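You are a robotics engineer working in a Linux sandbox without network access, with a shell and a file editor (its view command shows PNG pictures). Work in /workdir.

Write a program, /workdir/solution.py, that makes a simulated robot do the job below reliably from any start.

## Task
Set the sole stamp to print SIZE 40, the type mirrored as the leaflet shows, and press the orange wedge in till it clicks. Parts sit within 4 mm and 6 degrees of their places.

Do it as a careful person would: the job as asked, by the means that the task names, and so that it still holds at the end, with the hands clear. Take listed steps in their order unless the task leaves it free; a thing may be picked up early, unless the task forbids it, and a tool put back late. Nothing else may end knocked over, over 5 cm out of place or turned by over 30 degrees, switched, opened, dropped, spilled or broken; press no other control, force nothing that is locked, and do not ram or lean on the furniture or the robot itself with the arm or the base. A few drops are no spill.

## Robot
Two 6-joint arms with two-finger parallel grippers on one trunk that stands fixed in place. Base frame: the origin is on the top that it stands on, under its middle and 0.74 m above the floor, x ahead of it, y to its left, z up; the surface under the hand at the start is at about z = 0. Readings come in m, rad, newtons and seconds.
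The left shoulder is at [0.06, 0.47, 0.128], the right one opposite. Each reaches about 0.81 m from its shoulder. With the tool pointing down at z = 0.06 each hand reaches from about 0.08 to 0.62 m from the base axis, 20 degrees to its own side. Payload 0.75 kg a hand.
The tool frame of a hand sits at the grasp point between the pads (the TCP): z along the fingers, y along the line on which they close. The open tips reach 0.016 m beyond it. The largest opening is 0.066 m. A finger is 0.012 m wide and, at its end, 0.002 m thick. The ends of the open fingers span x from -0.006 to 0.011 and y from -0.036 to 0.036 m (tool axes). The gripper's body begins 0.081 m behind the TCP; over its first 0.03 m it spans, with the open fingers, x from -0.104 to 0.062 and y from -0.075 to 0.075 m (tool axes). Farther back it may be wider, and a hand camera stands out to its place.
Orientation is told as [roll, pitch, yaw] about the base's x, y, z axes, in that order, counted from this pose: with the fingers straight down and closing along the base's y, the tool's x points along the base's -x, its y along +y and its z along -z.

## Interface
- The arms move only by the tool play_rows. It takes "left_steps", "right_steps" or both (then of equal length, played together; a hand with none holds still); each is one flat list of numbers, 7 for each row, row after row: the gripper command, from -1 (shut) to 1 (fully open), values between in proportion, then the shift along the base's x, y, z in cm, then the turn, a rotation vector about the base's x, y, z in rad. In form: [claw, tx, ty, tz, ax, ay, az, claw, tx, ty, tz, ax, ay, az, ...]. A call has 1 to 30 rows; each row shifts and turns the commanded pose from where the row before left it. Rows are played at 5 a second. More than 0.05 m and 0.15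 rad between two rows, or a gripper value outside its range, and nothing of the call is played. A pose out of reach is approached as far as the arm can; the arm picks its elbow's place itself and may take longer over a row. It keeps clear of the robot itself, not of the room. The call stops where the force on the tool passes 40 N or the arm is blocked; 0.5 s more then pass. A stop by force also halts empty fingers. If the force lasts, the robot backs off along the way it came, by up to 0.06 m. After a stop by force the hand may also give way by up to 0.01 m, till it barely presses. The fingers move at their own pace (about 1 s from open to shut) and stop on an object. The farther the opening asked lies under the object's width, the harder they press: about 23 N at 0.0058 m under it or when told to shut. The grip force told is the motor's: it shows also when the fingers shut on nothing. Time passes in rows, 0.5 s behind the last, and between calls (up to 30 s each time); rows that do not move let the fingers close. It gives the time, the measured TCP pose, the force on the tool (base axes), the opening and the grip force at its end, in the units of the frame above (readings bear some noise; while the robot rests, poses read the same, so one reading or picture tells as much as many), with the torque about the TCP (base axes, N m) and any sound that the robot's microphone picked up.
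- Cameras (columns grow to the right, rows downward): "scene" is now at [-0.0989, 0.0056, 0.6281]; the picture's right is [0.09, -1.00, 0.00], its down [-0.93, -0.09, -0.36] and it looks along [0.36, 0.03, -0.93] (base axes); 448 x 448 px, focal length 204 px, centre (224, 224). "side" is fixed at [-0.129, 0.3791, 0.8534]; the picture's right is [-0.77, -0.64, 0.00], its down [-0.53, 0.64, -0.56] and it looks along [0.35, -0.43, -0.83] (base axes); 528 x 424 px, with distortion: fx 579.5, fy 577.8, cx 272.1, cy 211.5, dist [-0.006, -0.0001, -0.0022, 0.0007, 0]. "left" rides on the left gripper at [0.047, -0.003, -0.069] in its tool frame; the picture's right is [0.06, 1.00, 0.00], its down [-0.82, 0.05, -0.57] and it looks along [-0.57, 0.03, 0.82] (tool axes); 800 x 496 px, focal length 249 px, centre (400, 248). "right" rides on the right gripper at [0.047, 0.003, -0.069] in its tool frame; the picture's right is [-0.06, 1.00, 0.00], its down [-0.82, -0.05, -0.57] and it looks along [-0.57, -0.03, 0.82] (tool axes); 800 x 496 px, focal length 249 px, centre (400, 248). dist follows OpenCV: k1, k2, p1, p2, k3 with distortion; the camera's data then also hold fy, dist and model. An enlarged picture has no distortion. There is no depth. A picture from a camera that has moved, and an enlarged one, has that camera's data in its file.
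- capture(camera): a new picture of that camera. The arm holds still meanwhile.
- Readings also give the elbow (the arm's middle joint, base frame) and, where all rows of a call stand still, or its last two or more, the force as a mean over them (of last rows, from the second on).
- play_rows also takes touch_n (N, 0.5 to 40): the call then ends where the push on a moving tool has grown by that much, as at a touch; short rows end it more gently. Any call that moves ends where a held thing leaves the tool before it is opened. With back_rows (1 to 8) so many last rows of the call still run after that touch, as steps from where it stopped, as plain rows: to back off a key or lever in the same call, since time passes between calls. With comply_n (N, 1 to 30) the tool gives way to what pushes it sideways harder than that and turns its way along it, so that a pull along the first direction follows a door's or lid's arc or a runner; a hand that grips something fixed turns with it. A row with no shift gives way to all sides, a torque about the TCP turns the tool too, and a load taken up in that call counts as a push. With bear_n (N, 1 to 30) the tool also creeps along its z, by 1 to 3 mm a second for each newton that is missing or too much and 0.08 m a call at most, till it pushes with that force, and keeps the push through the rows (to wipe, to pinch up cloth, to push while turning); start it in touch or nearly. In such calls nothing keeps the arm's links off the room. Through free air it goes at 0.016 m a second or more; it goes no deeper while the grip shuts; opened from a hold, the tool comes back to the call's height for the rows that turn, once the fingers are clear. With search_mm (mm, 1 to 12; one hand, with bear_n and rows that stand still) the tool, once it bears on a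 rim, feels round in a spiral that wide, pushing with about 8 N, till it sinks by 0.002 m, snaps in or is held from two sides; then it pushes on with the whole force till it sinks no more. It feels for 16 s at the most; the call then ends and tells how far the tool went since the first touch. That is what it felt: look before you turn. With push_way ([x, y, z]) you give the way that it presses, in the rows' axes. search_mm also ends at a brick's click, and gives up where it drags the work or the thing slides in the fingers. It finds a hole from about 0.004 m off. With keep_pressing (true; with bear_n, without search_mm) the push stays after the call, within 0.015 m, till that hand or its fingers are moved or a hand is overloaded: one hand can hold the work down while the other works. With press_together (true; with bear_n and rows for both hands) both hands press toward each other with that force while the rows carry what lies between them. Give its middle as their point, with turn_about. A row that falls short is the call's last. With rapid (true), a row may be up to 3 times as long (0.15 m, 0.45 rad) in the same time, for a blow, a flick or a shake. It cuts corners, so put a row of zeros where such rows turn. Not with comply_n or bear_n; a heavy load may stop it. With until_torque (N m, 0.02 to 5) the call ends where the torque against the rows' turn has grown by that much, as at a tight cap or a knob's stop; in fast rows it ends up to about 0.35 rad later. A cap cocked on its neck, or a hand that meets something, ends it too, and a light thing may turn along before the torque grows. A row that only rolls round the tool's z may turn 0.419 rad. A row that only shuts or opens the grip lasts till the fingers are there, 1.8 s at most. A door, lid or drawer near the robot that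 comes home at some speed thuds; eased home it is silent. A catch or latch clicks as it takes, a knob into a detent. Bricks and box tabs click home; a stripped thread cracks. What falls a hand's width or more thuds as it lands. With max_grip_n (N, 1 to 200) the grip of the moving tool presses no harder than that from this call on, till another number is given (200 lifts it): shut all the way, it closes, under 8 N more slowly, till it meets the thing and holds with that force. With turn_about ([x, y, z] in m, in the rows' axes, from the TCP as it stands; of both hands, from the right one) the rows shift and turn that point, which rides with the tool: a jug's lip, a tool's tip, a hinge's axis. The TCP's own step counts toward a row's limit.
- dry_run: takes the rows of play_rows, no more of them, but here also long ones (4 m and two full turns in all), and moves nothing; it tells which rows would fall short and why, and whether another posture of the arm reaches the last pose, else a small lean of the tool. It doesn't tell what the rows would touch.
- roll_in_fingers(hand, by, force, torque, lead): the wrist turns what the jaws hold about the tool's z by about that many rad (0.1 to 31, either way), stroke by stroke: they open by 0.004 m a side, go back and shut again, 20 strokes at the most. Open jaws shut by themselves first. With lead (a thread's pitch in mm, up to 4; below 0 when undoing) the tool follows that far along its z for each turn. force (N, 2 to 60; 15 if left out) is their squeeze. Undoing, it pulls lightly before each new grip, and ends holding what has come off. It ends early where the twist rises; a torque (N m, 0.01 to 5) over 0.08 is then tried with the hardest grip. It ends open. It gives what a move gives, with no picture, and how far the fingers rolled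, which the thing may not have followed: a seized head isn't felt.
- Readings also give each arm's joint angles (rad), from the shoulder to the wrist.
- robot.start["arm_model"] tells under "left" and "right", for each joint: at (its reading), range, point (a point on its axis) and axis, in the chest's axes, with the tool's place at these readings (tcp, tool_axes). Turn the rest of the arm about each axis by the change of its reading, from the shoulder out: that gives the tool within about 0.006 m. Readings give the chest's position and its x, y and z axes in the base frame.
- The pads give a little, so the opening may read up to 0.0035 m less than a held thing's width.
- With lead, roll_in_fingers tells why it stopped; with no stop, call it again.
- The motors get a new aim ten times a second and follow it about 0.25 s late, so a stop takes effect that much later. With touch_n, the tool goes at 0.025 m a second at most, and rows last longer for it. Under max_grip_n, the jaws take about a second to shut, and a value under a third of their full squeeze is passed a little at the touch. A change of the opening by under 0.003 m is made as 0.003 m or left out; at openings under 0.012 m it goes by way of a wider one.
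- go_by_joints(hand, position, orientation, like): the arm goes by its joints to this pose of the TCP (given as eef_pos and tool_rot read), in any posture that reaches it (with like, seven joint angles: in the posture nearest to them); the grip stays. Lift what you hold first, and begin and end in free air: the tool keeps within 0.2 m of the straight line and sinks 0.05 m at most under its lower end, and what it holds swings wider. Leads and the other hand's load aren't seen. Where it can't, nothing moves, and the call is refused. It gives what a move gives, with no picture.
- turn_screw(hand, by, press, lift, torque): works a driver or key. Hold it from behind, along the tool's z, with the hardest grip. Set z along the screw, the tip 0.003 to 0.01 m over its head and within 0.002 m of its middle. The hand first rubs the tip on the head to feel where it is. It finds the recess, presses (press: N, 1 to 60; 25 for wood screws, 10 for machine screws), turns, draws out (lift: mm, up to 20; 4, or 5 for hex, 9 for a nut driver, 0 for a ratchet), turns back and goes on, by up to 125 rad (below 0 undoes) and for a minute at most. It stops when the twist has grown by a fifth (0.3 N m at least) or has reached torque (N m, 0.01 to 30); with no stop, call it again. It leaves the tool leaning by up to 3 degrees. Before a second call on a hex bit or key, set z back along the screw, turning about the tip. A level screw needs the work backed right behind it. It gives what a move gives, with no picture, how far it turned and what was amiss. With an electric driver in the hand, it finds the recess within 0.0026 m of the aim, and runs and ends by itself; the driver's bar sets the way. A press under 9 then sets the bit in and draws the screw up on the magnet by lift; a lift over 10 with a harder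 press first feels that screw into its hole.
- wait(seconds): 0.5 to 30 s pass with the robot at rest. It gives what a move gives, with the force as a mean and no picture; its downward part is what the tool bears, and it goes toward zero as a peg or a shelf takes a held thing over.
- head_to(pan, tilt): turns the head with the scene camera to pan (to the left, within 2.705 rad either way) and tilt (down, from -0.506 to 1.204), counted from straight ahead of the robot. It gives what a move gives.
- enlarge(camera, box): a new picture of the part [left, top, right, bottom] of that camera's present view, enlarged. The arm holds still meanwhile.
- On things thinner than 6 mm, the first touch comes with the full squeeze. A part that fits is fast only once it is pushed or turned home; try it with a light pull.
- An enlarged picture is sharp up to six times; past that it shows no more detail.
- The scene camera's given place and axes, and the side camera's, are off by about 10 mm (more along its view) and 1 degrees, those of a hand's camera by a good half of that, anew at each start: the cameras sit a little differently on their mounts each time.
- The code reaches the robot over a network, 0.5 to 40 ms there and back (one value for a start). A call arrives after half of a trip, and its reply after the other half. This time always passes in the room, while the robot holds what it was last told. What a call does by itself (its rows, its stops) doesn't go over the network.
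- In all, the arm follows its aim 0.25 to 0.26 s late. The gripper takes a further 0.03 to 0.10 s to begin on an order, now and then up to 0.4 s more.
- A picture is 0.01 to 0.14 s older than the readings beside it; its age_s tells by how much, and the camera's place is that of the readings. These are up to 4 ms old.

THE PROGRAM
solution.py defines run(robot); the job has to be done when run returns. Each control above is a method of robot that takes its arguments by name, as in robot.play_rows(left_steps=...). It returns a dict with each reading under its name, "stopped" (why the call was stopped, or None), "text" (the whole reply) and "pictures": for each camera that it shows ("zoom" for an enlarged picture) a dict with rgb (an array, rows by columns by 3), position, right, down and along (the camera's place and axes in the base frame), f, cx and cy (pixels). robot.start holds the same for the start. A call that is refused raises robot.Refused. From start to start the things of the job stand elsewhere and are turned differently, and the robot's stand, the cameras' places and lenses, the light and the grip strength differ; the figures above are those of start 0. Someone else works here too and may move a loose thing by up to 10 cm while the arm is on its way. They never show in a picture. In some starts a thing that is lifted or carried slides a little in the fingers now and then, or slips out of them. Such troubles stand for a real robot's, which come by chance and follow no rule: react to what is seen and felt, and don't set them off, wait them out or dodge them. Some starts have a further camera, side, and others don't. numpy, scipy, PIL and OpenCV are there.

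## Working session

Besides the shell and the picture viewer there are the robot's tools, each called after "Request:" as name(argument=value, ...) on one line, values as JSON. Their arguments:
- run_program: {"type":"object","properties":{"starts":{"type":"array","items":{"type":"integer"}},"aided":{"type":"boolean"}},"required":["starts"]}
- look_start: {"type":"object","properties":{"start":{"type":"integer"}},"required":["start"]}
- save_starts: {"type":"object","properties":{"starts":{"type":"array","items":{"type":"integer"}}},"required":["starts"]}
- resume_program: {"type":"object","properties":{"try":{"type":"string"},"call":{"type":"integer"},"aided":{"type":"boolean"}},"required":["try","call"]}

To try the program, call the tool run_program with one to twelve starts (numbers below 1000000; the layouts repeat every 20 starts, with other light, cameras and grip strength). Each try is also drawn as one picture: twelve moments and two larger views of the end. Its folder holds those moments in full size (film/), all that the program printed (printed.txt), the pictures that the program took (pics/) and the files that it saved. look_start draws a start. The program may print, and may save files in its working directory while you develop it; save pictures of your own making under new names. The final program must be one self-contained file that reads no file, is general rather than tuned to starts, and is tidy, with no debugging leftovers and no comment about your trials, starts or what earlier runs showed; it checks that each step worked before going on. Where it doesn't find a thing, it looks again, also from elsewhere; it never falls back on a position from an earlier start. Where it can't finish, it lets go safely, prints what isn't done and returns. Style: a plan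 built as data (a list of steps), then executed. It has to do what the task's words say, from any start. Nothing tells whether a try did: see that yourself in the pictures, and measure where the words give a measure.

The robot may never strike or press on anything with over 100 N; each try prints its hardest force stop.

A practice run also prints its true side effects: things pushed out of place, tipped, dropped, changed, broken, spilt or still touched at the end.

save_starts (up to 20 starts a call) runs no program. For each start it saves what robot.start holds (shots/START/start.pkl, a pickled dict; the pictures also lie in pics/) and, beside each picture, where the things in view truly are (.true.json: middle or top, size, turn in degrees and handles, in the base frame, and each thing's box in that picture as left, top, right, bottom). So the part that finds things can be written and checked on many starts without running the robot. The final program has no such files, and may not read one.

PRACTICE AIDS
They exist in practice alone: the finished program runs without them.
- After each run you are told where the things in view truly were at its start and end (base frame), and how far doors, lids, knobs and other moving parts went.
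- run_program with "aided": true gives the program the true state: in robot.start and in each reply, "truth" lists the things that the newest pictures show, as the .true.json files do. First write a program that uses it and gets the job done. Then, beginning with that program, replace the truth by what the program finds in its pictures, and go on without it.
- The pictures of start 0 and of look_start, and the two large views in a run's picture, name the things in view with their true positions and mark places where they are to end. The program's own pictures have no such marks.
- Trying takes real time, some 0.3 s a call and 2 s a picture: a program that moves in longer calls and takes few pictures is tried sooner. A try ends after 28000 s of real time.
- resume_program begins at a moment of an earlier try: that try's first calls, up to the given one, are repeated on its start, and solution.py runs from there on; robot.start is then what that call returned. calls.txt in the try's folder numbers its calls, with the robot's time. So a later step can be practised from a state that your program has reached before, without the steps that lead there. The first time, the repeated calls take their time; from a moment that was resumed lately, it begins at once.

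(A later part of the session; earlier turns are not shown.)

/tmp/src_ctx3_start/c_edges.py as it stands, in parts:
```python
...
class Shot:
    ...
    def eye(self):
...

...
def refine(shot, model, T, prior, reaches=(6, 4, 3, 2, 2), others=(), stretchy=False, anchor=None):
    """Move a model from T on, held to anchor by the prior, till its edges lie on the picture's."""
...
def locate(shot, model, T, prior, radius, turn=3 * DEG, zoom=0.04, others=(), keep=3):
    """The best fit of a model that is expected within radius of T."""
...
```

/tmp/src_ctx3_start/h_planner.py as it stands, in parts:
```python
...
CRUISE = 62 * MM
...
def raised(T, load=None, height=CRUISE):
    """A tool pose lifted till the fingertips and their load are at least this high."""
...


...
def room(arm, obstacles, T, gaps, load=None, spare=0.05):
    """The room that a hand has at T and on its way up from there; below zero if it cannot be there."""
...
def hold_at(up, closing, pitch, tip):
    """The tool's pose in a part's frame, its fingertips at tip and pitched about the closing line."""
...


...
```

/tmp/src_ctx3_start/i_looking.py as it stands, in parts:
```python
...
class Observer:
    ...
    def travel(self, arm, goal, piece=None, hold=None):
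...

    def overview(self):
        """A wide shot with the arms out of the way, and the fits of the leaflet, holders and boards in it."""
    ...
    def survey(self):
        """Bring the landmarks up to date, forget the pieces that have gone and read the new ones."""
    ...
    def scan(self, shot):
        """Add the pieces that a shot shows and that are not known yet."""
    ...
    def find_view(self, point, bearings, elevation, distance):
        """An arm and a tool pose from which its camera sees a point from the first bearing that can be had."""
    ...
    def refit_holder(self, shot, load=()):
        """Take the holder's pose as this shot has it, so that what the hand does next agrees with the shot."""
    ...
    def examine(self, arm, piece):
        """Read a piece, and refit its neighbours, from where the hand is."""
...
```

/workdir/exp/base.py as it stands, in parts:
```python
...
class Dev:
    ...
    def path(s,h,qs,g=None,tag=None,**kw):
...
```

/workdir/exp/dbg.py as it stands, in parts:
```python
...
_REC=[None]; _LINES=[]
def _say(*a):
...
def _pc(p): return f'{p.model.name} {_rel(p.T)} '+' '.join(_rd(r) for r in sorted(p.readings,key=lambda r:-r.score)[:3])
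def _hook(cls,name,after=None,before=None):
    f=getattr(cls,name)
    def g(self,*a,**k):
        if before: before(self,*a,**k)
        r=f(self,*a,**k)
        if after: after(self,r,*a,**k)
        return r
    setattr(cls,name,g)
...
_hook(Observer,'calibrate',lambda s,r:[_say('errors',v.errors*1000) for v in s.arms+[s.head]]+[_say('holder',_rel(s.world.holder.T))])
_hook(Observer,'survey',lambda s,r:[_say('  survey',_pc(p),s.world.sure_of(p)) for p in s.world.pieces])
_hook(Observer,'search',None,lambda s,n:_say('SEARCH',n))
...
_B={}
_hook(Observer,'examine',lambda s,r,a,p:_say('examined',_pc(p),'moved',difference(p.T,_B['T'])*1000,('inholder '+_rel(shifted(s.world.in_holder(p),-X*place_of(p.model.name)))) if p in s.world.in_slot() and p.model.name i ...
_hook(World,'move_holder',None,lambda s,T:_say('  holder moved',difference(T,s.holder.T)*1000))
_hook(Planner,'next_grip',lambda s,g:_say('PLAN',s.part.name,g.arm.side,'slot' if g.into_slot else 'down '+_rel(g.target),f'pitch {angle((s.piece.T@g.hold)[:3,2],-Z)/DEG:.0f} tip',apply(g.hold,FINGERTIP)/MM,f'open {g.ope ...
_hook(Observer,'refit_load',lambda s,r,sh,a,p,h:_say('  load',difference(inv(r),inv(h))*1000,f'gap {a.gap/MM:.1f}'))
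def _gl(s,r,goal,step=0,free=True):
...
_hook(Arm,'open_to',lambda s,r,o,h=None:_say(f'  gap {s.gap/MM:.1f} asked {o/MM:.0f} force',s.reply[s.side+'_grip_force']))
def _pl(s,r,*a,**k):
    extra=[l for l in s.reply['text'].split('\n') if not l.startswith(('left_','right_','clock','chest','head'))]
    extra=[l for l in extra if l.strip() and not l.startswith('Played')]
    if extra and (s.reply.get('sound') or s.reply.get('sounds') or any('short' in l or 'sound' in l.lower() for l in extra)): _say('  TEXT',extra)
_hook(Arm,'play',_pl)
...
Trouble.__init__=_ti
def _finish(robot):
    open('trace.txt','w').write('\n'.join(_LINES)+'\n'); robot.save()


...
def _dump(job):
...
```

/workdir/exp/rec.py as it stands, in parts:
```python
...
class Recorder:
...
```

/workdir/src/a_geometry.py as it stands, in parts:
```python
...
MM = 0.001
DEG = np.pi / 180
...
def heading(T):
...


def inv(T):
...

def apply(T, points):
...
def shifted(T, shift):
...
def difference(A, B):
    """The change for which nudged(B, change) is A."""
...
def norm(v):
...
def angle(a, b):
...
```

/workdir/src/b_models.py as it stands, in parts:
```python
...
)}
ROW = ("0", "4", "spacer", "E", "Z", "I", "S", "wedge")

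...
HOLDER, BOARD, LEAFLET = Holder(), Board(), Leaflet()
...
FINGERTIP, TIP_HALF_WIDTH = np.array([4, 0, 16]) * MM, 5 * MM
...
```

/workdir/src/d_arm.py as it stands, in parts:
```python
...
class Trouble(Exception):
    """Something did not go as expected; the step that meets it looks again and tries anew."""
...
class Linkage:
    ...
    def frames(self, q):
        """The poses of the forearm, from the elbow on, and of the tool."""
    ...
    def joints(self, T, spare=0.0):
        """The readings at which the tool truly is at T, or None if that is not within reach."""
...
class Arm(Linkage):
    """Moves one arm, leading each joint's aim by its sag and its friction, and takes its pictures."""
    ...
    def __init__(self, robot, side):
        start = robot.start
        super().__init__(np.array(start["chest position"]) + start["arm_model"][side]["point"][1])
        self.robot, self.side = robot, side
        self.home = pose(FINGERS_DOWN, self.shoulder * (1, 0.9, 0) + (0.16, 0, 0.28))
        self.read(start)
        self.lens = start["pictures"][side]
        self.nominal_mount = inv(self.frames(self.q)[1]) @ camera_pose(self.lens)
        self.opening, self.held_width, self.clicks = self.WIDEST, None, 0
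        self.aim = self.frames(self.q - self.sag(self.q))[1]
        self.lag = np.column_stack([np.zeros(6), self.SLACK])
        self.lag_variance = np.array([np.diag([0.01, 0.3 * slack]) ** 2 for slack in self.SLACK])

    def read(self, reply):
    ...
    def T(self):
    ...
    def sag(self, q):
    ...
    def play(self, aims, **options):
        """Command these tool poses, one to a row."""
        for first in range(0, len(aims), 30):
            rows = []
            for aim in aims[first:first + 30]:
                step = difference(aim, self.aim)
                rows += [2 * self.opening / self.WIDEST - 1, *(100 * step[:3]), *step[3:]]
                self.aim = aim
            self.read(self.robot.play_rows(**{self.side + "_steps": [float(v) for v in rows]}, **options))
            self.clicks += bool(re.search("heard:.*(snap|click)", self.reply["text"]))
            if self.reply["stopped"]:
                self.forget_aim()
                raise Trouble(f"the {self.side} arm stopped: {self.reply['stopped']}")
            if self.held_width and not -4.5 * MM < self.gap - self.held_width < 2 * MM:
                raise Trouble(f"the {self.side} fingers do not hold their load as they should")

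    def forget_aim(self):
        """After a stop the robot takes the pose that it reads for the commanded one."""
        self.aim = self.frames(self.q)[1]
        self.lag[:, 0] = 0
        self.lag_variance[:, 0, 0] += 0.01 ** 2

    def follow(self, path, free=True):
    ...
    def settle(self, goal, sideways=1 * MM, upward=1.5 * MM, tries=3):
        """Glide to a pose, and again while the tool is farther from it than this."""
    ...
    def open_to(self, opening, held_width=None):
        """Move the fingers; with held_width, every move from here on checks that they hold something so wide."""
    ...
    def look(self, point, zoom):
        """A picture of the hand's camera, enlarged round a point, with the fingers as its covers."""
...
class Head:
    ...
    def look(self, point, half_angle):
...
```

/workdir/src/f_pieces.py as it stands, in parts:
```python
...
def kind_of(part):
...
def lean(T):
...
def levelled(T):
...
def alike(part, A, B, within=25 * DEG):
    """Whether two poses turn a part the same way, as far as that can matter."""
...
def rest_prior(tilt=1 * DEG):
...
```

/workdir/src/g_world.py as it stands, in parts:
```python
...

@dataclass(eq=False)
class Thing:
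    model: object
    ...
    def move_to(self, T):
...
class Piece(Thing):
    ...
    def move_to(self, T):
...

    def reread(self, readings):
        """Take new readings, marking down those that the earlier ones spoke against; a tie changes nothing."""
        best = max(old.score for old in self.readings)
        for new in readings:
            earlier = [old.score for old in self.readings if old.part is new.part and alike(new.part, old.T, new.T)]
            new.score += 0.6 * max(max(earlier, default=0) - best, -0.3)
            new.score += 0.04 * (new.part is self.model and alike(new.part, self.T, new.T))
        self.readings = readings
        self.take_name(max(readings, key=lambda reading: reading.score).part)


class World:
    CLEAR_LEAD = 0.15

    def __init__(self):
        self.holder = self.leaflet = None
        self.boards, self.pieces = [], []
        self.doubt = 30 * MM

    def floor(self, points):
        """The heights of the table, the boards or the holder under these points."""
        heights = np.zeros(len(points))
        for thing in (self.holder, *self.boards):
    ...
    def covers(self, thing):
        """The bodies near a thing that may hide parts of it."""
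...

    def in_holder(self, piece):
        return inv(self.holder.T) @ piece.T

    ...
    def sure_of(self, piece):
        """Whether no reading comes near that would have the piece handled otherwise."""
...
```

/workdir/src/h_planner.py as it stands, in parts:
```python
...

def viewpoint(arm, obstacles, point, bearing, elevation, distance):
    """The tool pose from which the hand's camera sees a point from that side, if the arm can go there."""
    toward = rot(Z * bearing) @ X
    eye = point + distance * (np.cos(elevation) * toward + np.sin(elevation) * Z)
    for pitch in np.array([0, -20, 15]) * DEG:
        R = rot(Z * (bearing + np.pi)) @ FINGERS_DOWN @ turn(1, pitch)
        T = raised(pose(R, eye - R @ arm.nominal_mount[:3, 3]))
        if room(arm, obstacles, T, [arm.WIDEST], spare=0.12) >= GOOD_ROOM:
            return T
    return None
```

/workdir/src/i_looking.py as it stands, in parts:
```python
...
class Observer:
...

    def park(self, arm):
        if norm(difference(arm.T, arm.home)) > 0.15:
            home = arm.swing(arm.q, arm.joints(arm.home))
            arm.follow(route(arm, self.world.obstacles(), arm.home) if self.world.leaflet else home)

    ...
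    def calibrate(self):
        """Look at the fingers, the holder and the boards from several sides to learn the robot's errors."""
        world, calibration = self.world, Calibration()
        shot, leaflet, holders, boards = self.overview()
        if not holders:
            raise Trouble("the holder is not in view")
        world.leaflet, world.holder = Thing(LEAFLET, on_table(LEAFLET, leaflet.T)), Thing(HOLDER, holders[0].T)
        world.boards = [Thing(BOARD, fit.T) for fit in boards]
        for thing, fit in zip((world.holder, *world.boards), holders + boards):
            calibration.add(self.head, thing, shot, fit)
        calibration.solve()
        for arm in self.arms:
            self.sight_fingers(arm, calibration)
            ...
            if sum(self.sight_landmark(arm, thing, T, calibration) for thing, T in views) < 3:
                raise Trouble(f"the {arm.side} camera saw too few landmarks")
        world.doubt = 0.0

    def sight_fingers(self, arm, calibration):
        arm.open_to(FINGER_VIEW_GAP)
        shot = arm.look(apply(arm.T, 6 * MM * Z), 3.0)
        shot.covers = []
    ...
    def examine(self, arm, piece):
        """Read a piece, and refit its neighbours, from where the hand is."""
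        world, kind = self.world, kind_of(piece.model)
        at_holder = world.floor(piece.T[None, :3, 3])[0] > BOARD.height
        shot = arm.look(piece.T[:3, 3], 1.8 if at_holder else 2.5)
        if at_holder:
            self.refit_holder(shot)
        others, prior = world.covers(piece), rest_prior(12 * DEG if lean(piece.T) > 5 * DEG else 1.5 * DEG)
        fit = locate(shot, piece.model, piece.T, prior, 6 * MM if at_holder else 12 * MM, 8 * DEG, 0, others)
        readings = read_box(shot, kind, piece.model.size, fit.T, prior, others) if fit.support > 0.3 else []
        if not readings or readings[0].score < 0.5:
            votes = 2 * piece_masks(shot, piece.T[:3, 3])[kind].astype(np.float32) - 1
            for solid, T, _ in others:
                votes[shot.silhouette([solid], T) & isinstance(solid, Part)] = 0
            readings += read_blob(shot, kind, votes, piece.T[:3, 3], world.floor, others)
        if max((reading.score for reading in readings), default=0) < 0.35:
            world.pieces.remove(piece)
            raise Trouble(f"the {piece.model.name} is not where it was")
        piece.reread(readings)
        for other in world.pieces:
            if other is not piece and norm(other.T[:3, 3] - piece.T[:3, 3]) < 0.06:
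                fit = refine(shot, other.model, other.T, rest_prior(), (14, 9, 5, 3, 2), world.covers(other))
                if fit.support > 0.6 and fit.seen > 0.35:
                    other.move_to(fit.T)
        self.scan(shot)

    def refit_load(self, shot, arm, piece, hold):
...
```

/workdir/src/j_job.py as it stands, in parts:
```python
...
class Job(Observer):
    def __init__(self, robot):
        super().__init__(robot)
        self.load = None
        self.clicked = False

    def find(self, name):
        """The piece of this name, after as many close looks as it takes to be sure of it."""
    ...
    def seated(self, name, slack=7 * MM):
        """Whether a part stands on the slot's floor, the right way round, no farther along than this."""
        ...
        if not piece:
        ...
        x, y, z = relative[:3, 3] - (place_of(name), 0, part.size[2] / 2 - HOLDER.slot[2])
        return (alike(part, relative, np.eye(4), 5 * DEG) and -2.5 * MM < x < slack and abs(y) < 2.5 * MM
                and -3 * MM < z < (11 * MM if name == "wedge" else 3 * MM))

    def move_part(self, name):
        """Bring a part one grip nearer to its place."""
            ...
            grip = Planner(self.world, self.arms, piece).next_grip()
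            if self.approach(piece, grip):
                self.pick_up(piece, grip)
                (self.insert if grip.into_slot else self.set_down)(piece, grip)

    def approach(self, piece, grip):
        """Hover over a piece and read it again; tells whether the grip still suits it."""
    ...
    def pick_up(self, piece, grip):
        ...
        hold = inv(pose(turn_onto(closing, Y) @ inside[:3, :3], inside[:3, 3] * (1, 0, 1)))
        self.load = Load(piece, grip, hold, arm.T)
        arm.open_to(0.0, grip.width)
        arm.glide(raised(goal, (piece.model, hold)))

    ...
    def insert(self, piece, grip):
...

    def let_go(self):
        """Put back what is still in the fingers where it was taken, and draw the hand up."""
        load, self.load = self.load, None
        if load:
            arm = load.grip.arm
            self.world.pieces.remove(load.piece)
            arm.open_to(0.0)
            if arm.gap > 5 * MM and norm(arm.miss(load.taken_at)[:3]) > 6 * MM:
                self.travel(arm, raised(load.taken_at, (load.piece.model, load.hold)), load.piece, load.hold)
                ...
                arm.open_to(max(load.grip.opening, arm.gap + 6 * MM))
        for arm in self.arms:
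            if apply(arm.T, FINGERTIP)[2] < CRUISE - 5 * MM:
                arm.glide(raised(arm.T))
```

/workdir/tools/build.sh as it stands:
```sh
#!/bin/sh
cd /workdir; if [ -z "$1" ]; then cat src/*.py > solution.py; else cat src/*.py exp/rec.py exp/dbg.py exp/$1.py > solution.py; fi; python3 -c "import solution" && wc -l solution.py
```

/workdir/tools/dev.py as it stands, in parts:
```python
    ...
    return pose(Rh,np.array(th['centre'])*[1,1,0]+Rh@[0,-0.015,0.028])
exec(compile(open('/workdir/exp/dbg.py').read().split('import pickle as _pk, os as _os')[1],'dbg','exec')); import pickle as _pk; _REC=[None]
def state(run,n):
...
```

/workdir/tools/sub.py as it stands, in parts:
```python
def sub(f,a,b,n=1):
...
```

```bash
cd /workdir && python3 tools/calls.py runs/009_start6 269 282 | cut -c1-170; python3 tools/calls.py runs/009_start2 232 241 | cut -c1-170; grep -n "settled\|gap" runs/009_start2/trace.txt | tail -4; cat tools/plantest.py | head -60
```

```text
269 left 7 rows g-1.00 sum [  4.2   2.4 -17.7] pos [311.1  63.4  54.1] gap 20.9 30.1 F [ 0.2 -1.2  6.6] t 660.6  
270 left 2 rows g-0.03 sum [0. 0. 0.] pos [311.   63.7  54.2] gap 32.0 0.0 F [0.  1.5 0.1] t 662.6  
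271 left 7 rows g-0.03 sum [ 0.6 -3.4 46.8] pos [311.6  64.2  84.6] gap 32.0 0.0 F [-0.2 -0.6 -3.9] t 664.5  
272 enlarge runs/009_start6/pics/313_zoom.png
273 left 4 rows g-1.00 sum [-1.9 -0.5 10.5] pos [311.4  64.7  94.4] gap 0.0 23.6 F [ 1.5 -0.8 -3.9] t 666.9  
274 left 5 rows g-1.00 sum [ -2.4   2.  -38.7] pos [310.7  63.7  71.8] gap 0.0 23.3 F [ 1.4 -0.4  1.6] t 668.4  
275 left 12 rows g-1.00 sum [0 0 0] pos [311.6  62.2  66.2] gap 0.0 23.6 F [ 0.3 -0.8  7.3] t 671.3  
276 left 12 rows g-1.00 sum [0 0 0] pos [310.9  62.4  65.5] gap 0.0 23.5 F [-0.4  1.8 12.9] t 674.3  
277 left 12 rows g-1.00 sum [0 0 0] pos [310.9  62.4  65.5] gap 0.0 23.6 F [-3.   4.6 21.5] t 677.2  
278 left 12 rows g-1.00 sum [0 0 0] pos [311.   62.3  65.4] gap 0.0 23.7 F [-4.5  7.6 33.4] t 680.1  
279 left 7 rows g-1.00 sum [ 2.2 -3.2 54.7] pos [310.2  63.8  79. ] gap 0.0 23.4 F [ 0.9 -0.9 -4.7] t 682.0  
280 left 2 rows g0.21 sum [0. 0. 0.] pos [310.4  63.5  79.1] gap 40.0 0.0 F [ 1.4 -2.   0.8] t 684.0  
281 enlarge runs/009_start6/pics/323_zoom.png
282 left 28 rows g0.21 sum [-104.6  371.9  171.7] pos [208.2 428.3 269.8] gap 40.0 0.0 F [ 2.1 -3.1  2.6] t 690.9  
232 left 4 rows g-1.00 sum [-4.  -1.3 10.8] pos [198.5  62.9  98.1] gap 0.0 25.4 F [-0.1  0.4 -4. ] t 572.6  
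233 left 6 rows g-1.00 sum [  4.4   6.2 -40.1] pos [201.1  63.4  71.5] gap 0.0 26.1 F [-1.  -2.3  3.5] t 574.3  
234 left 12 rows g-1.00 sum [0 0 0] pos [202.   63.1  66.9] gap 0.0 26.1 F [ 0. -2.  8.] t 577.2  
235 left 12 rows g-1.00 sum [0 0 0] pos [201.7  63.1  66. ] gap 0.0 25.6 F [-1.2  0.7 14.4] t 580.1  
236 left 12 rows g-1.00 sum [0 0 0] pos [201.8  63.2  65.9] gap 0.0 25.9 F [-1.5  4.2 23. ] t 583.1  
237 left 12 rows g-1.00 sum [0 0 0] pos [201.9  63.2  65.7] gap 0.0 26.6 F [-2.   8.3 33.1] t 586.0  
238 left 7 rows g-1.00 sum [ 1.1 -4.5 53.4] pos [200.6  64.2  84. ] gap 0.0 25.0 F [-0.1  0.9 -4.9] t 587.9  
239 left 2 rows g0.21 sum [0. 0. 0.] pos [200.9  63.7  85.2] gap 40.0 0.0 F [-0.2 -1.6 -4.5] t 589.2  
240 enlarge runs/009_start2/pics/277_zoom.png
241 left 28 rows g0.21 sum [ -1.7 360.3 171.5] pos [201.2 418.3 271.5] gap 40.0 0.0 F [ 2.6 -1.5  2.5] t 595.8  
207:[227]   settled [-0.3 -0.3  0.2 -0.2 -0.7  4.5]
209:[229]   gap 31.8 asked 32 force 0.1
212:[233]   settled [ 0.9  0.5  0.4  3.2 -0.9 -8.4]
213:[239]   gap 40.0 asked 40 force 0.0
exec(open('/workdir/tools/dev.py').read())
import time,pickle,json,sys
NAME={'z':'Z','s':'S','e':'E','i':'I','four':'4','nought':'0','spacer':'spacer','wedge':'wedge','seven':'7','r':'R','three':'3','l':'L'}
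class FR: pass
def truth_of(s):
    D={}
    for f in glob.glob(f'/workdir/shots/{s}/pics/*.true.json'):
        for t in json.load(open(f))['things']: D[t['name']]=t
    return list(D.values())
def true_pose(t,part,flip=0):
    yaw=t['yaw']*DEG; c=np.array(t['centre']); h=t['foot_top_z'][1]-t['foot_top_z'][0]
    if t['tilt']<45: return pose(rot(Z*yaw),c)
    if part.name=='wedge':
        return pose(rot(Z*yaw)@rot(Y*t['tilt']*DEG),c)
    if abs(h-0.022)<0.0012 and part.size[0]<0.0205: return pose(rot(Z*(yaw+np.pi*flip))@rot(X*np.pi/2),c)
    return pose(rot(Z*(yaw+np.pi*flip))@rot(Y*np.pi/2),c)
def world_of(truth,flip=0):
    w=World(); w.doubt=0; w.holder=Thing(HOLDER,true_holder(truth))
    for t in truth:
        n=t['name']
        if 'board' in n: w.boards.append(Thing(BOARD,level_pose(*t['centre'][:2],0.008,t['yaw']*DEG)))
        elif 'leaflet' in n: w.leaflet=Thing(LEAFLET,level_pose(*t['centre'][:2],0,t['yaw']*DEG)@pose(p=(0,-0.0965,0)))
        elif 'holder' not in n:
            p=PARTS[NAME[n.split()[1]]]; w.pieces.append(Piece([Reading(p,true_pose(t,p,flip),1.0)]))
    return w
def simulate(w,arms,verbose=True):
    out=[]; ok=True
    for name in ROW:
        p=w.piece(name); t0=time.time(); txt=name+':'
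        try:
          for k in range(6):
            pl=Planner(w,arms,p); g=pl.next_grip(); a=g.arm; load=(p.model,g.hold)
            pit=angle((p.T@g.hold)[:3,2],-Z)/DEG; free=room(a,pl.obstacles,p.T@g.hold,[g.opening],load)
            r=route(a,w.obstacles(),raised(p.T@g.hold)); n1=len(r)
            a.q=a.joints(raised(p.T@g.hold,load),-0.04)
            r=route(a,w.obstacles(p),raised(g.target@g.hold,load),load); a.q=r[-1]
            txt+=f" {a.side[0]}{'S' if g.into_slot else 'T' if upward(p.T)@g.new_up<0.5 else 'm'}{pit:.0f}"+(f"({free/MM:.1f})" if free<3*MM else '')+(f'[{n1},{len(r)}]' if max(n1,len(r))>50 else '')
            p.move_to(g.target)
            if g.into_slot: break
          else: txt+=' LOOP'; ok=False
        except Trouble as e: txt+=' !!'+str(e); ok=False; p.move_to(w.holder.T@level_pose(place_of(name),0,0,0))
        if time.time()-t0>4: txt+=' %.0fs'%(time.time()-t0)
        out.append(txt)
    return ok,' | '.join(out)
def fresh_arms():
    rb=FR(); rb.start=pickle.load(open('/workdir/shots/0/start.pkl','rb')); arms=[Arm(rb,h) for h in('left','right')]
    for a in arms: a.q=a.joints(a.home); a.gap=0.036
    return arms
if __name__=='__main__':
    for s in map(int,sys.argv[1:]):
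        print(s,*simulate(world_of(truth_of(s),s%2),fresh_arms()),flush=True)
```

```bash
cd /workdir && python3 - <<'EOF'
import sys; sys.path.insert(0,'tools')
from sub import sub
f='src/d_arm.py'
sub(f,'''            if self.reply["stopped"]:
                self.forget_aim()
                raise''','''            if self.reply["stopped"]:
                self.aim, self.aim_known = self.frames(self.q)[1], False
                raise''')
sub(f,'''    def forget_aim(self):
        """After a stop the robot takes the pose that it reads for the commanded one."""
        self.aim = self.frames(self.q)[1]
        self.lag[:, 0] = 0
        self.lag_variance[:, 0, 0] += 0.01 ** 2
''','''    def bear(self, force):
        """Push along the fingers with this force for a moment."""
        self.aim_known = False
        self.play([self.aim] * 12, bear_n=force)

    def back_off(self, height):
        """Draw the fingertips up to a height; this shows the commanded pose again after a push or a stop."""
        start = self.q
        height = max(height, apply(self.T, FINGERTIP)[2] + 15 * MM)
        for _ in range(3):
            rise = height - apply(self.T, FINGERTIP)[2]
            if rise > 3 * MM:
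                self.play([shifted(self.aim, step * Z) for step in np.arange(8 * MM, rise + 20 * MM, 8 * MM)])
        sense = np.sign(self.q - start) * (np.abs(self.q - start) > 2 * self.STILL)
        self.aim = self.frames(self.q - self.sag(self.q) + self.lag[:, 0] + self.lag[:, 1] * sense)[1]
        self.aim_known = True
        self.lag_variance[:, 0, 0] += 0.005 ** 2
''')
sub(f,'''        self.aim = self.frames(self.q - self.sag(self.q))[1]
        self.lag = ''','''        self.aim, self.aim_known = self.frames(self.q - self.sag(self.q))[1], True
        self.lag = ''')

f='src/i_looking.py'
sub(f,'''        """Read a piece, and refit its neighbours, from where the hand is."""
        world, kind = self.world, kind_of(piece.model)
        at_holder = world.floor(piece.T[None, :3, 3])[0] > BOARD.height
        shot = arm.look(piece.T[:3, 3], 1.8 if at_holder else 2.5)
        if at_holder:
            self.refit_holder(shot)
        others, prior = world.covers(piece), rest_prior(12 * DEG if lean(piece.T) > 5 * DEG else 1.5 * DEG)
        fit = locate(shot, piece.model, piece.T, prior, 6 * MM if at_holder else 12 * MM, 8 * DEG, 0, others)
''','''        """Read a piece, and refit its neighbours, from where the hand is."""
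        world = self.world
        shot = arm.look(piece.T[:3, 3], 1.8 if world.at_holder(piece) else 2.5)
        if world.at_holder(piece):
            self.refit_holder(shot)
        self.reread(shot, piece)
        for other in world.pieces:
            if other is not piece and norm(other.T[:3, 3] - piece.T[:3, 3]) < 0.06:
                fit = refine(shot, other.model, other.T, rest_prior(), (14, 9, 5, 3, 2), world.covers(other))
                if fit.support > 0.6 and fit.seen > 0.35:
                    other.move_to(fit.T)
        self.scan(shot)

    def reread(self, shot, piece):
        """Read a piece anew near where it is thought to be; if it is not there, forget it."""
        world, kind = self.world, kind_of(piece.model)
        others, prior = world.covers(piece), rest_prior(12 * DEG if lean(piece.T) > 5 * DEG else 1.5 * DEG)
        fit = locate(shot, piece.model, piece.T, prior, (5 if world.at_holder(piece) else 12) * MM, 8 * DEG, 0, others)
''')
sub(f,'''        piece.reread(readings)
        for other in world.pieces:
            if other is not piece and norm(other.T[:3, 3] - piece.T[:3, 3]) < 0.06:
                fit = refine(shot, other.model, other.T, rest_prior(), (14, 9, 5, 3, 2), world.covers(other))
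                if fit.support > 0.6 and fit.seen > 0.35:
                    other.move_to(fit.T)
        self.scan(shot)
''','''        piece.take_readings(readings)
''')
sub(f,'''        if max((reading.score for reading in readings), default=0) < 0.35:''','''        if max((reading.score for reading in readings), default=0) < 0.3:''')
sub(f,'''        shot, leaflet, holders, boards = self.overview()
        if not holders:''','''        world.doubt = World.UNCALIBRATED
        for arm in self.arms:
            arm.errors = np.zeros_like(arm.errors)
        shot, leaflet, holders, boards = self.overview()
        if not holders:''')
sub(f,'''                raise Trouble(f"the {arm.side} camera saw too few landmarks")
        world.doubt = 0.0
''','''                raise Trouble(f"the {arm.side} camera saw too few landmarks")
        world.doubt = 0.0

    def calibrated(self):
        return not self.world.doubt
''')
f='src/g_world.py'
sub(f,'def reread(self, readings):','def take_readings(self, readings):')
sub(f,'''    CLEAR_LEAD = 0.15
''','''    CLEAR_LEAD = 0.15
    UNCALIBRATED = 30 * MM
''')
sub(f,'self.doubt = 30 * MM','self.doubt = self.UNCALIBRATED')
sub(f,'''    def in_holder(self, piece):''','''    def at_holder(self, piece):
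        return self.floor(piece.T[None, :3, 3])[0] > BOARD.height

    def in_holder(self, piece):''')

f='src/j_job.py'
sub(f,'''        self.load = None
        self.clicked = False

    def find''','''        self.load = None
        self.checked = 0

    def find''')
sub(f,'''        return (alike(part, relative, np.eye(4), 5 * DEG) and -2.5 * MM < x < slack and abs(y) < 2.5 * MM
                and -3 * MM < z < (11 * MM if name == "wedge" else 3 * MM))
''','''        return (alike(part, relative, np.eye(4), 6 * DEG) and -3 * MM < x < slack and abs(y) < 2.5 * MM
                and -4.5 * MM < z < (9 * MM if name == "wedge" else 3.5 * MM))

    def locked(self):
        """Whether the wedge has clicked in."""
        return any(arm.clicks for arm in self.arms)
''')
sub(f,'''            if self.approach(piece, grip):
''','''            if self.approach(piece, grip) and not self.seated(name):
''')
sub(f,'''        self.load = Load(piece, grip, hold, arm.T)
''','''        self.load = Load(piece, grip, hold, arm.T)
        self.checked = min(self.checked, ROW.index(piece.model.name))
''')
sub(f,'''        if load:
            arm = load.grip.arm
            self.world.pieces.remove(load.piece)
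            arm.open_to(0.0)
''','''        for arm in self.arms:
            arm.held_width = None
            if not arm.aim_known:
                arm.back_off(CRUISE)
        if load:
            arm = load.grip.arm
            self.world.pieces.remove(load.piece)
            arm.open_to(0.0)
''')
sub(f,'''    def let_go(self):''','''    def check_row(self, count):
        """Read the first so many parts of the row anew, in views from over the holder."""
        world = self.world
        pieces = [world.piece(name) for name in ROW[:count]]
        bearings = heading(world.holder.T) + np.array([90, -90, 65, -65, 115, -115, 0, 180]) * DEG
        view = self.find_view(world.holder.T[:3, 3], bearings, 72 * DEG, 0.17)
        if not view:
            raise Trouble("no hand can look over the holder")
        view[0].opening = Arm.WIDEST
        self.travel(*view)
        shot = view[0].look(world.holder.T[:3, 3], 2.2)
        self.refit_holder(shot)
        for piece in filter(None, pieces):
            self.reread(shot, piece)
        if not all(self.seated(name) for name in ROW[:count]):
            raise Trouble("the row is not as it should be")
        self.checked = count

    def press_wedge(self):
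        """Push on the wedge with the shut fingertips, harder each time, till it clicks."""
        wedge = self.world.piece("wedge")
        arm, hold = pressing_hold(self.world, self.arms, wedge)
        arm.opening = 36 * MM
        self.travel(arm, raised(wedge.T @ hold, height=CRUISE + 8 * MM))
        self.examine(arm, wedge)
        if self.seated("wedge"):
            arm.open_to(0.0)
            arm.settle(shifted(levelled(wedge.T) @ hold, 5 * MM * Z), 1.5 * MM, 2 * MM)
            for force in PRESS_FORCES:
                if not self.locked():
                    arm.bear(force)
            arm.back_off(CRUISE + 8 * MM)

    def clear_hands(self):
        for arm in self.arms:
            self.park(arm)

    def hands_clear(self):
        return self.load is None and all(map(self.parked, self.arms))

    def recover(self):
        """After a trouble: get the hands free, and look at everything again."""
        self.let_go()
        if self.calibrated():
            self.survey()

    def let_go(self):''')
sub(f,'''@dataclass
class Load:''','''PRESS_FORCES = (12, 18, 24, 30)


@dataclass
class Load:''')
f='src/i_looking.py'
sub(f,'''    def park(self, arm):
        if norm(difference(arm.T, arm.home)) > 0.15:''','''    @staticmethod
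    def parked(arm):
        return norm(difference(arm.T, arm.home)) < 0.15

    def park(self, arm):
        if not self.parked(arm):''')
sub('src/h_planner.py','''def viewpoint(''','''def pressing_hold(world, arms, piece):
    """The arm, and the tool's pose in a piece's frame, with which the shut fingers best push on its top."""
    obstacles = world.obstacles(without=piece)
    for pitch in np.array([0, 8, -8, 15, -15]) * DEG:
        holds = [(arm, hold_at(Z, closing, pitch, piece.model.high * Z)) for arm in arms for closing in (Y, -Y, X, -X)]
        holds = [(arm, hold) for arm, hold in holds if room(arm, obstacles, piece.T @ hold, [0.0]) > 3 * MM]
        if holds:
            return min(holds, key=lambda item: norm(item[0].joints(piece.T @ item[1]) - item[0].q))
    raise Trouble(f"no hand can press on the {piece.model.name}")


def viewpoint(''')
EOF
cat > src/k_plan.py <<'EOF'


# ---------------------------------------------------------------- the plan

@dataclass(eq=False)
class Step:
    """act(job) makes one attempt, and done(job) tells whether the step's aim holds."""

    aim: str
    act: object
    done: object
    attempts: int = 4


def setting(name):
    return Step(f"set the {name} into the holder", lambda job: job.move_part(name),
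                lambda job: job.locked() or job.seated(name), 16)


PLAN = [
    Step("calibrate the cameras and arms", Job.calibrate, Job.calibrated),
    *map(setting, ROW[:-1]),
    Step("check the type", lambda job: job.check_row(len(ROW) - 1),
         lambda job: job.locked() or job.checked >= len(ROW) - 1, 6),
    setting("wedge"),
    Step("press the wedge in till it clicks", Job.press_wedge, Job.locked),
    Step("check the locked row", lambda job: job.check_row(len(ROW)), lambda job: job.checked == len(ROW), 3),
    Step("take the hands clear", Job.clear_hands, Job.hands_clear),
]


def attempt(job, action):
    """Carry out an action; tells whether it went without trouble."""
    try:
        action(job)
    except (Trouble, job.robot.Refused) as trouble:
        print("Trouble:", trouble)
        return False
    return True


def run(robot):
    """Work on the first step whose aim does not hold, till all do or that step's attempts are used up."""
    job = Job(robot)
    left = {step: step.attempts for step in PLAN}
    while (step := next((step for step in PLAN if not step.done(job)), None)) and left[step]:
        left[step] -= 1
        if not attempt(job, step.act):
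            any(attempt(job, Job.recover) for _ in range(3))
    if step:
        attempt(job, Job.let_go)
        attempt(job, Job.clear_hands)
        print("Not done:", "; ".join(step.aim for step in PLAN if not step.done(job)))
    else:
        print("Done: the type is set and the wedge has clicked in.")
EOF
python3 - <<'EOF'
s=open('/workdir/exp/dbg.py').read()
s=s.replace("_hook(Observer,'examine',","_hook(Observer,'reread',").replace("'moved',difference(p.T,_B['T'])*1000,","'moved',difference(p.T,_B['T'])*1000,_err(p.model,p.T),")
s=s.replace("f'gap {a.gap/MM:.1f}'))","f'gap {a.gap/MM:.1f}',_err(p.model,a.T@inv(r))))")
s=s.replace("_hook(Observer,'survey',lambda s,r:[_say('  survey',_pc(p),s.world.sure_of(p)) for p in s.world.pieces])","_hook(Observer,'survey',lambda s,r:[_say('  survey',_pc(p),s.world.sure_of(p),_err(p.model,p.T)) for p in s.world.pieces if p not in _B['old']]+[_say('  gone',p.model.name) for p in _B['old'] if p not in s.world.pieces],lambda s:_B.update(old=list(s.world.pieces)))")
s=s.replace("def _hook(",'''_NAME={'Z':'letter z','S':'letter s','E':'letter e','I':'letter i','4':'figure four','0':'figure nought','spacer':'type spacer','wedge':'lock wedge','7':'figure seven','R':'letter r','3':'figure three','L':'letter l'}
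def _err(part,T):
    for t in _REC[0].log[-1]['r'].get('truth') or []:
        if t['name'].startswith(_NAME[part.name]): return f"ERR{(T[:3,3]-t['centre'])/MM} tilt {angle(T[:3,2],Z)/DEG:.0f}/{t['tilt']}"
    return ''
def _hook(''',1)
s=s.replace("def _finish(robot):","_hook(Arm,'bear',lambda s,r,f:_say('  bear',f,s.T[:3,3]/MM,s.reply[s.side+'_ft_force'],'clicks',s.clicks))\n_hook(Arm,'back_off',lambda s,r,h:_say('  back_off',apply(s.T,FINGERTIP)/MM))\n_hook(Job,'check_row',None,lambda s,c:_say('CHECK',c))\n_hook(Job,'let_go',None,lambda s:_say('LETGO',s.load and (s.load.piece.model.name,s.load.grip.arm.gap)))\ndef _finish(robot):")
s=s.replace("def _pl(s,r,*a,**k):\n","def _pl(s,r,*a,**k):\n    if 'heard' in s.reply['text']: _say('  HEARD',[l for l in s.reply['text'].split('\\n') if 'heard' in l])\n")
open('/workdir/exp/dbg.py','w').write(s)
EOF
cat > exp/e6.py <<'EOF'
_run=run; _att=attempt
def attempt(job,action):
    _dump(job); return _att(job,action)
def run(robot):
    robot=_REC[0]=Recorder(robot); t0=_time.process_time()
    try: _run(robot)
    except Exception: print(_tb.format_exc()[-700:])
    finally: _finish(robot); print('cpu',round(_time.process_time()-t0))
EOF
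tools/build.sh e6; grep -n "any click\|Arm.clicks\|clicks" src/*.py; python3 tools/plantest.py 0 1 2 3 2>&1 | cut -c1-220
```

```text
2166 solution.py
src/d_arm.py:113:        self.opening, self.held_width, self.clicks = self.WIDEST, None, 0
src/d_arm.py:140:            self.clicks += bool(re.search("heard:.*(snap|click)", self.reply["text"]))
src/j_job.py:47:        return any(arm.clicks for arm in self.arms)
src/j_job.py:166:        """Push on the wedge with the shut fingertips, harder each time, till it clicks."""
src/k_plan.py:26:    Step("press the wedge in till it clicks", Job.press_wedge, Job.locked),
0 True 0: lm0 lT46(1.9) lS0[50,65] | 4: lS0 | spacer: lS0[69,69] | E: rS0[17,60] | Z: rS0[68,68] | I: rm0[72,10] rT44 rS0[15,64] 5s | S: rS0 | wedge: lm0[10,80] lT38 lS0
1 True 0: lS0 | 4: lS0 | spacer: lS0 | E: rS0 | Z: rm0 rT52(1.9)[54,33] lS0 | I: rT38 rS0[29,76] | S: rS0[73,73] | wedge: lm19 lT38 lS0[52,24]
2 True 0: lS0 | 4: lS0[56,56] | spacer: lS0[85,85] | E: rS0[32,55] | Z: rm0 rT38[72,32] rS0 | I: rS0 | S: rS0 | wedge: lT46(2.2)[14,124] lS0[54,34] 5s
3 True 0: lm15 lT44(1.5)[49,70] lS10[12,68] | 4: lS0 | spacer: lS0 | E: lS10 | Z: rS20 | I: rS20 | S: rT38(1.6) rS20 | wedge: lm22[52,19] lT44 lS0[15,67]
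```

```bash
cd /workdir && python3 - <<'EOF'
import sys; sys.path.insert(0,'tools')
from sub import sub
f='src/j_job.py'
sub(f,'''        """Whether the wedge has clicked in."""
        return any(arm.clicks for arm in self.arms)
''','''        """Whether a click was heard since the type was found to be right."""
        return self.checked >= len(TYPE) and any(arm.clicks for arm in self.arms)
''')
sub(f,'''    def check_row(self, count):
        """Read the first so many parts of the row anew, in views from over the holder."""
        world = self.world
        pieces = [world.piece(name) for name in ROW[:count]]
''','''    def check_row(self, names):
        """Read these parts of the row anew, in a view from over the holder."""
        world = self.world
        pieces = [world.piece(name) for name in names]
''')
sub(f,'''        if not all(self.seated(name) for name in ROW[:count]):
            raise Trouble("the row is not as it should be")
        self.checked = count
''','''        if not all(map(self.seated, names)):
            raise Trouble("the row is not as it should be")
        if not self.locked():
            for arm in self.arms:
                arm.clicks = 0
        self.checked = len(names)
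''')
sub(f,'''        self.let_go()
        if self.calibrated():''','''        if not self.locked():
            self.checked = 0
        self.let_go()
        if self.calibrated():''')
sub('src/b_models.py','''ROW = ("0", "4", "spacer", "E", "Z", "I", "S", "wedge")''','''TYPE = ("0", "4", "spacer", "E", "Z", "I", "S")
ROW = (*TYPE, "wedge")''')
f='src/k_plan.py'
sub(f,'''    *map(setting, ROW[:-1]),
    Step("check the type", lambda job: job.check_row(len(ROW) - 1),
         lambda job: job.locked() or job.checked >= len(ROW) - 1, 6),''','''    *map(setting, TYPE),
    Step("check the type", lambda job: job.check_row(TYPE), lambda job: job.checked >= len(TYPE), 12),''')
sub(f,'job.check_row(len(ROW))','job.check_row(ROW)')
EOF
tools/build.sh e6
```

```text
2171 solution.py
```

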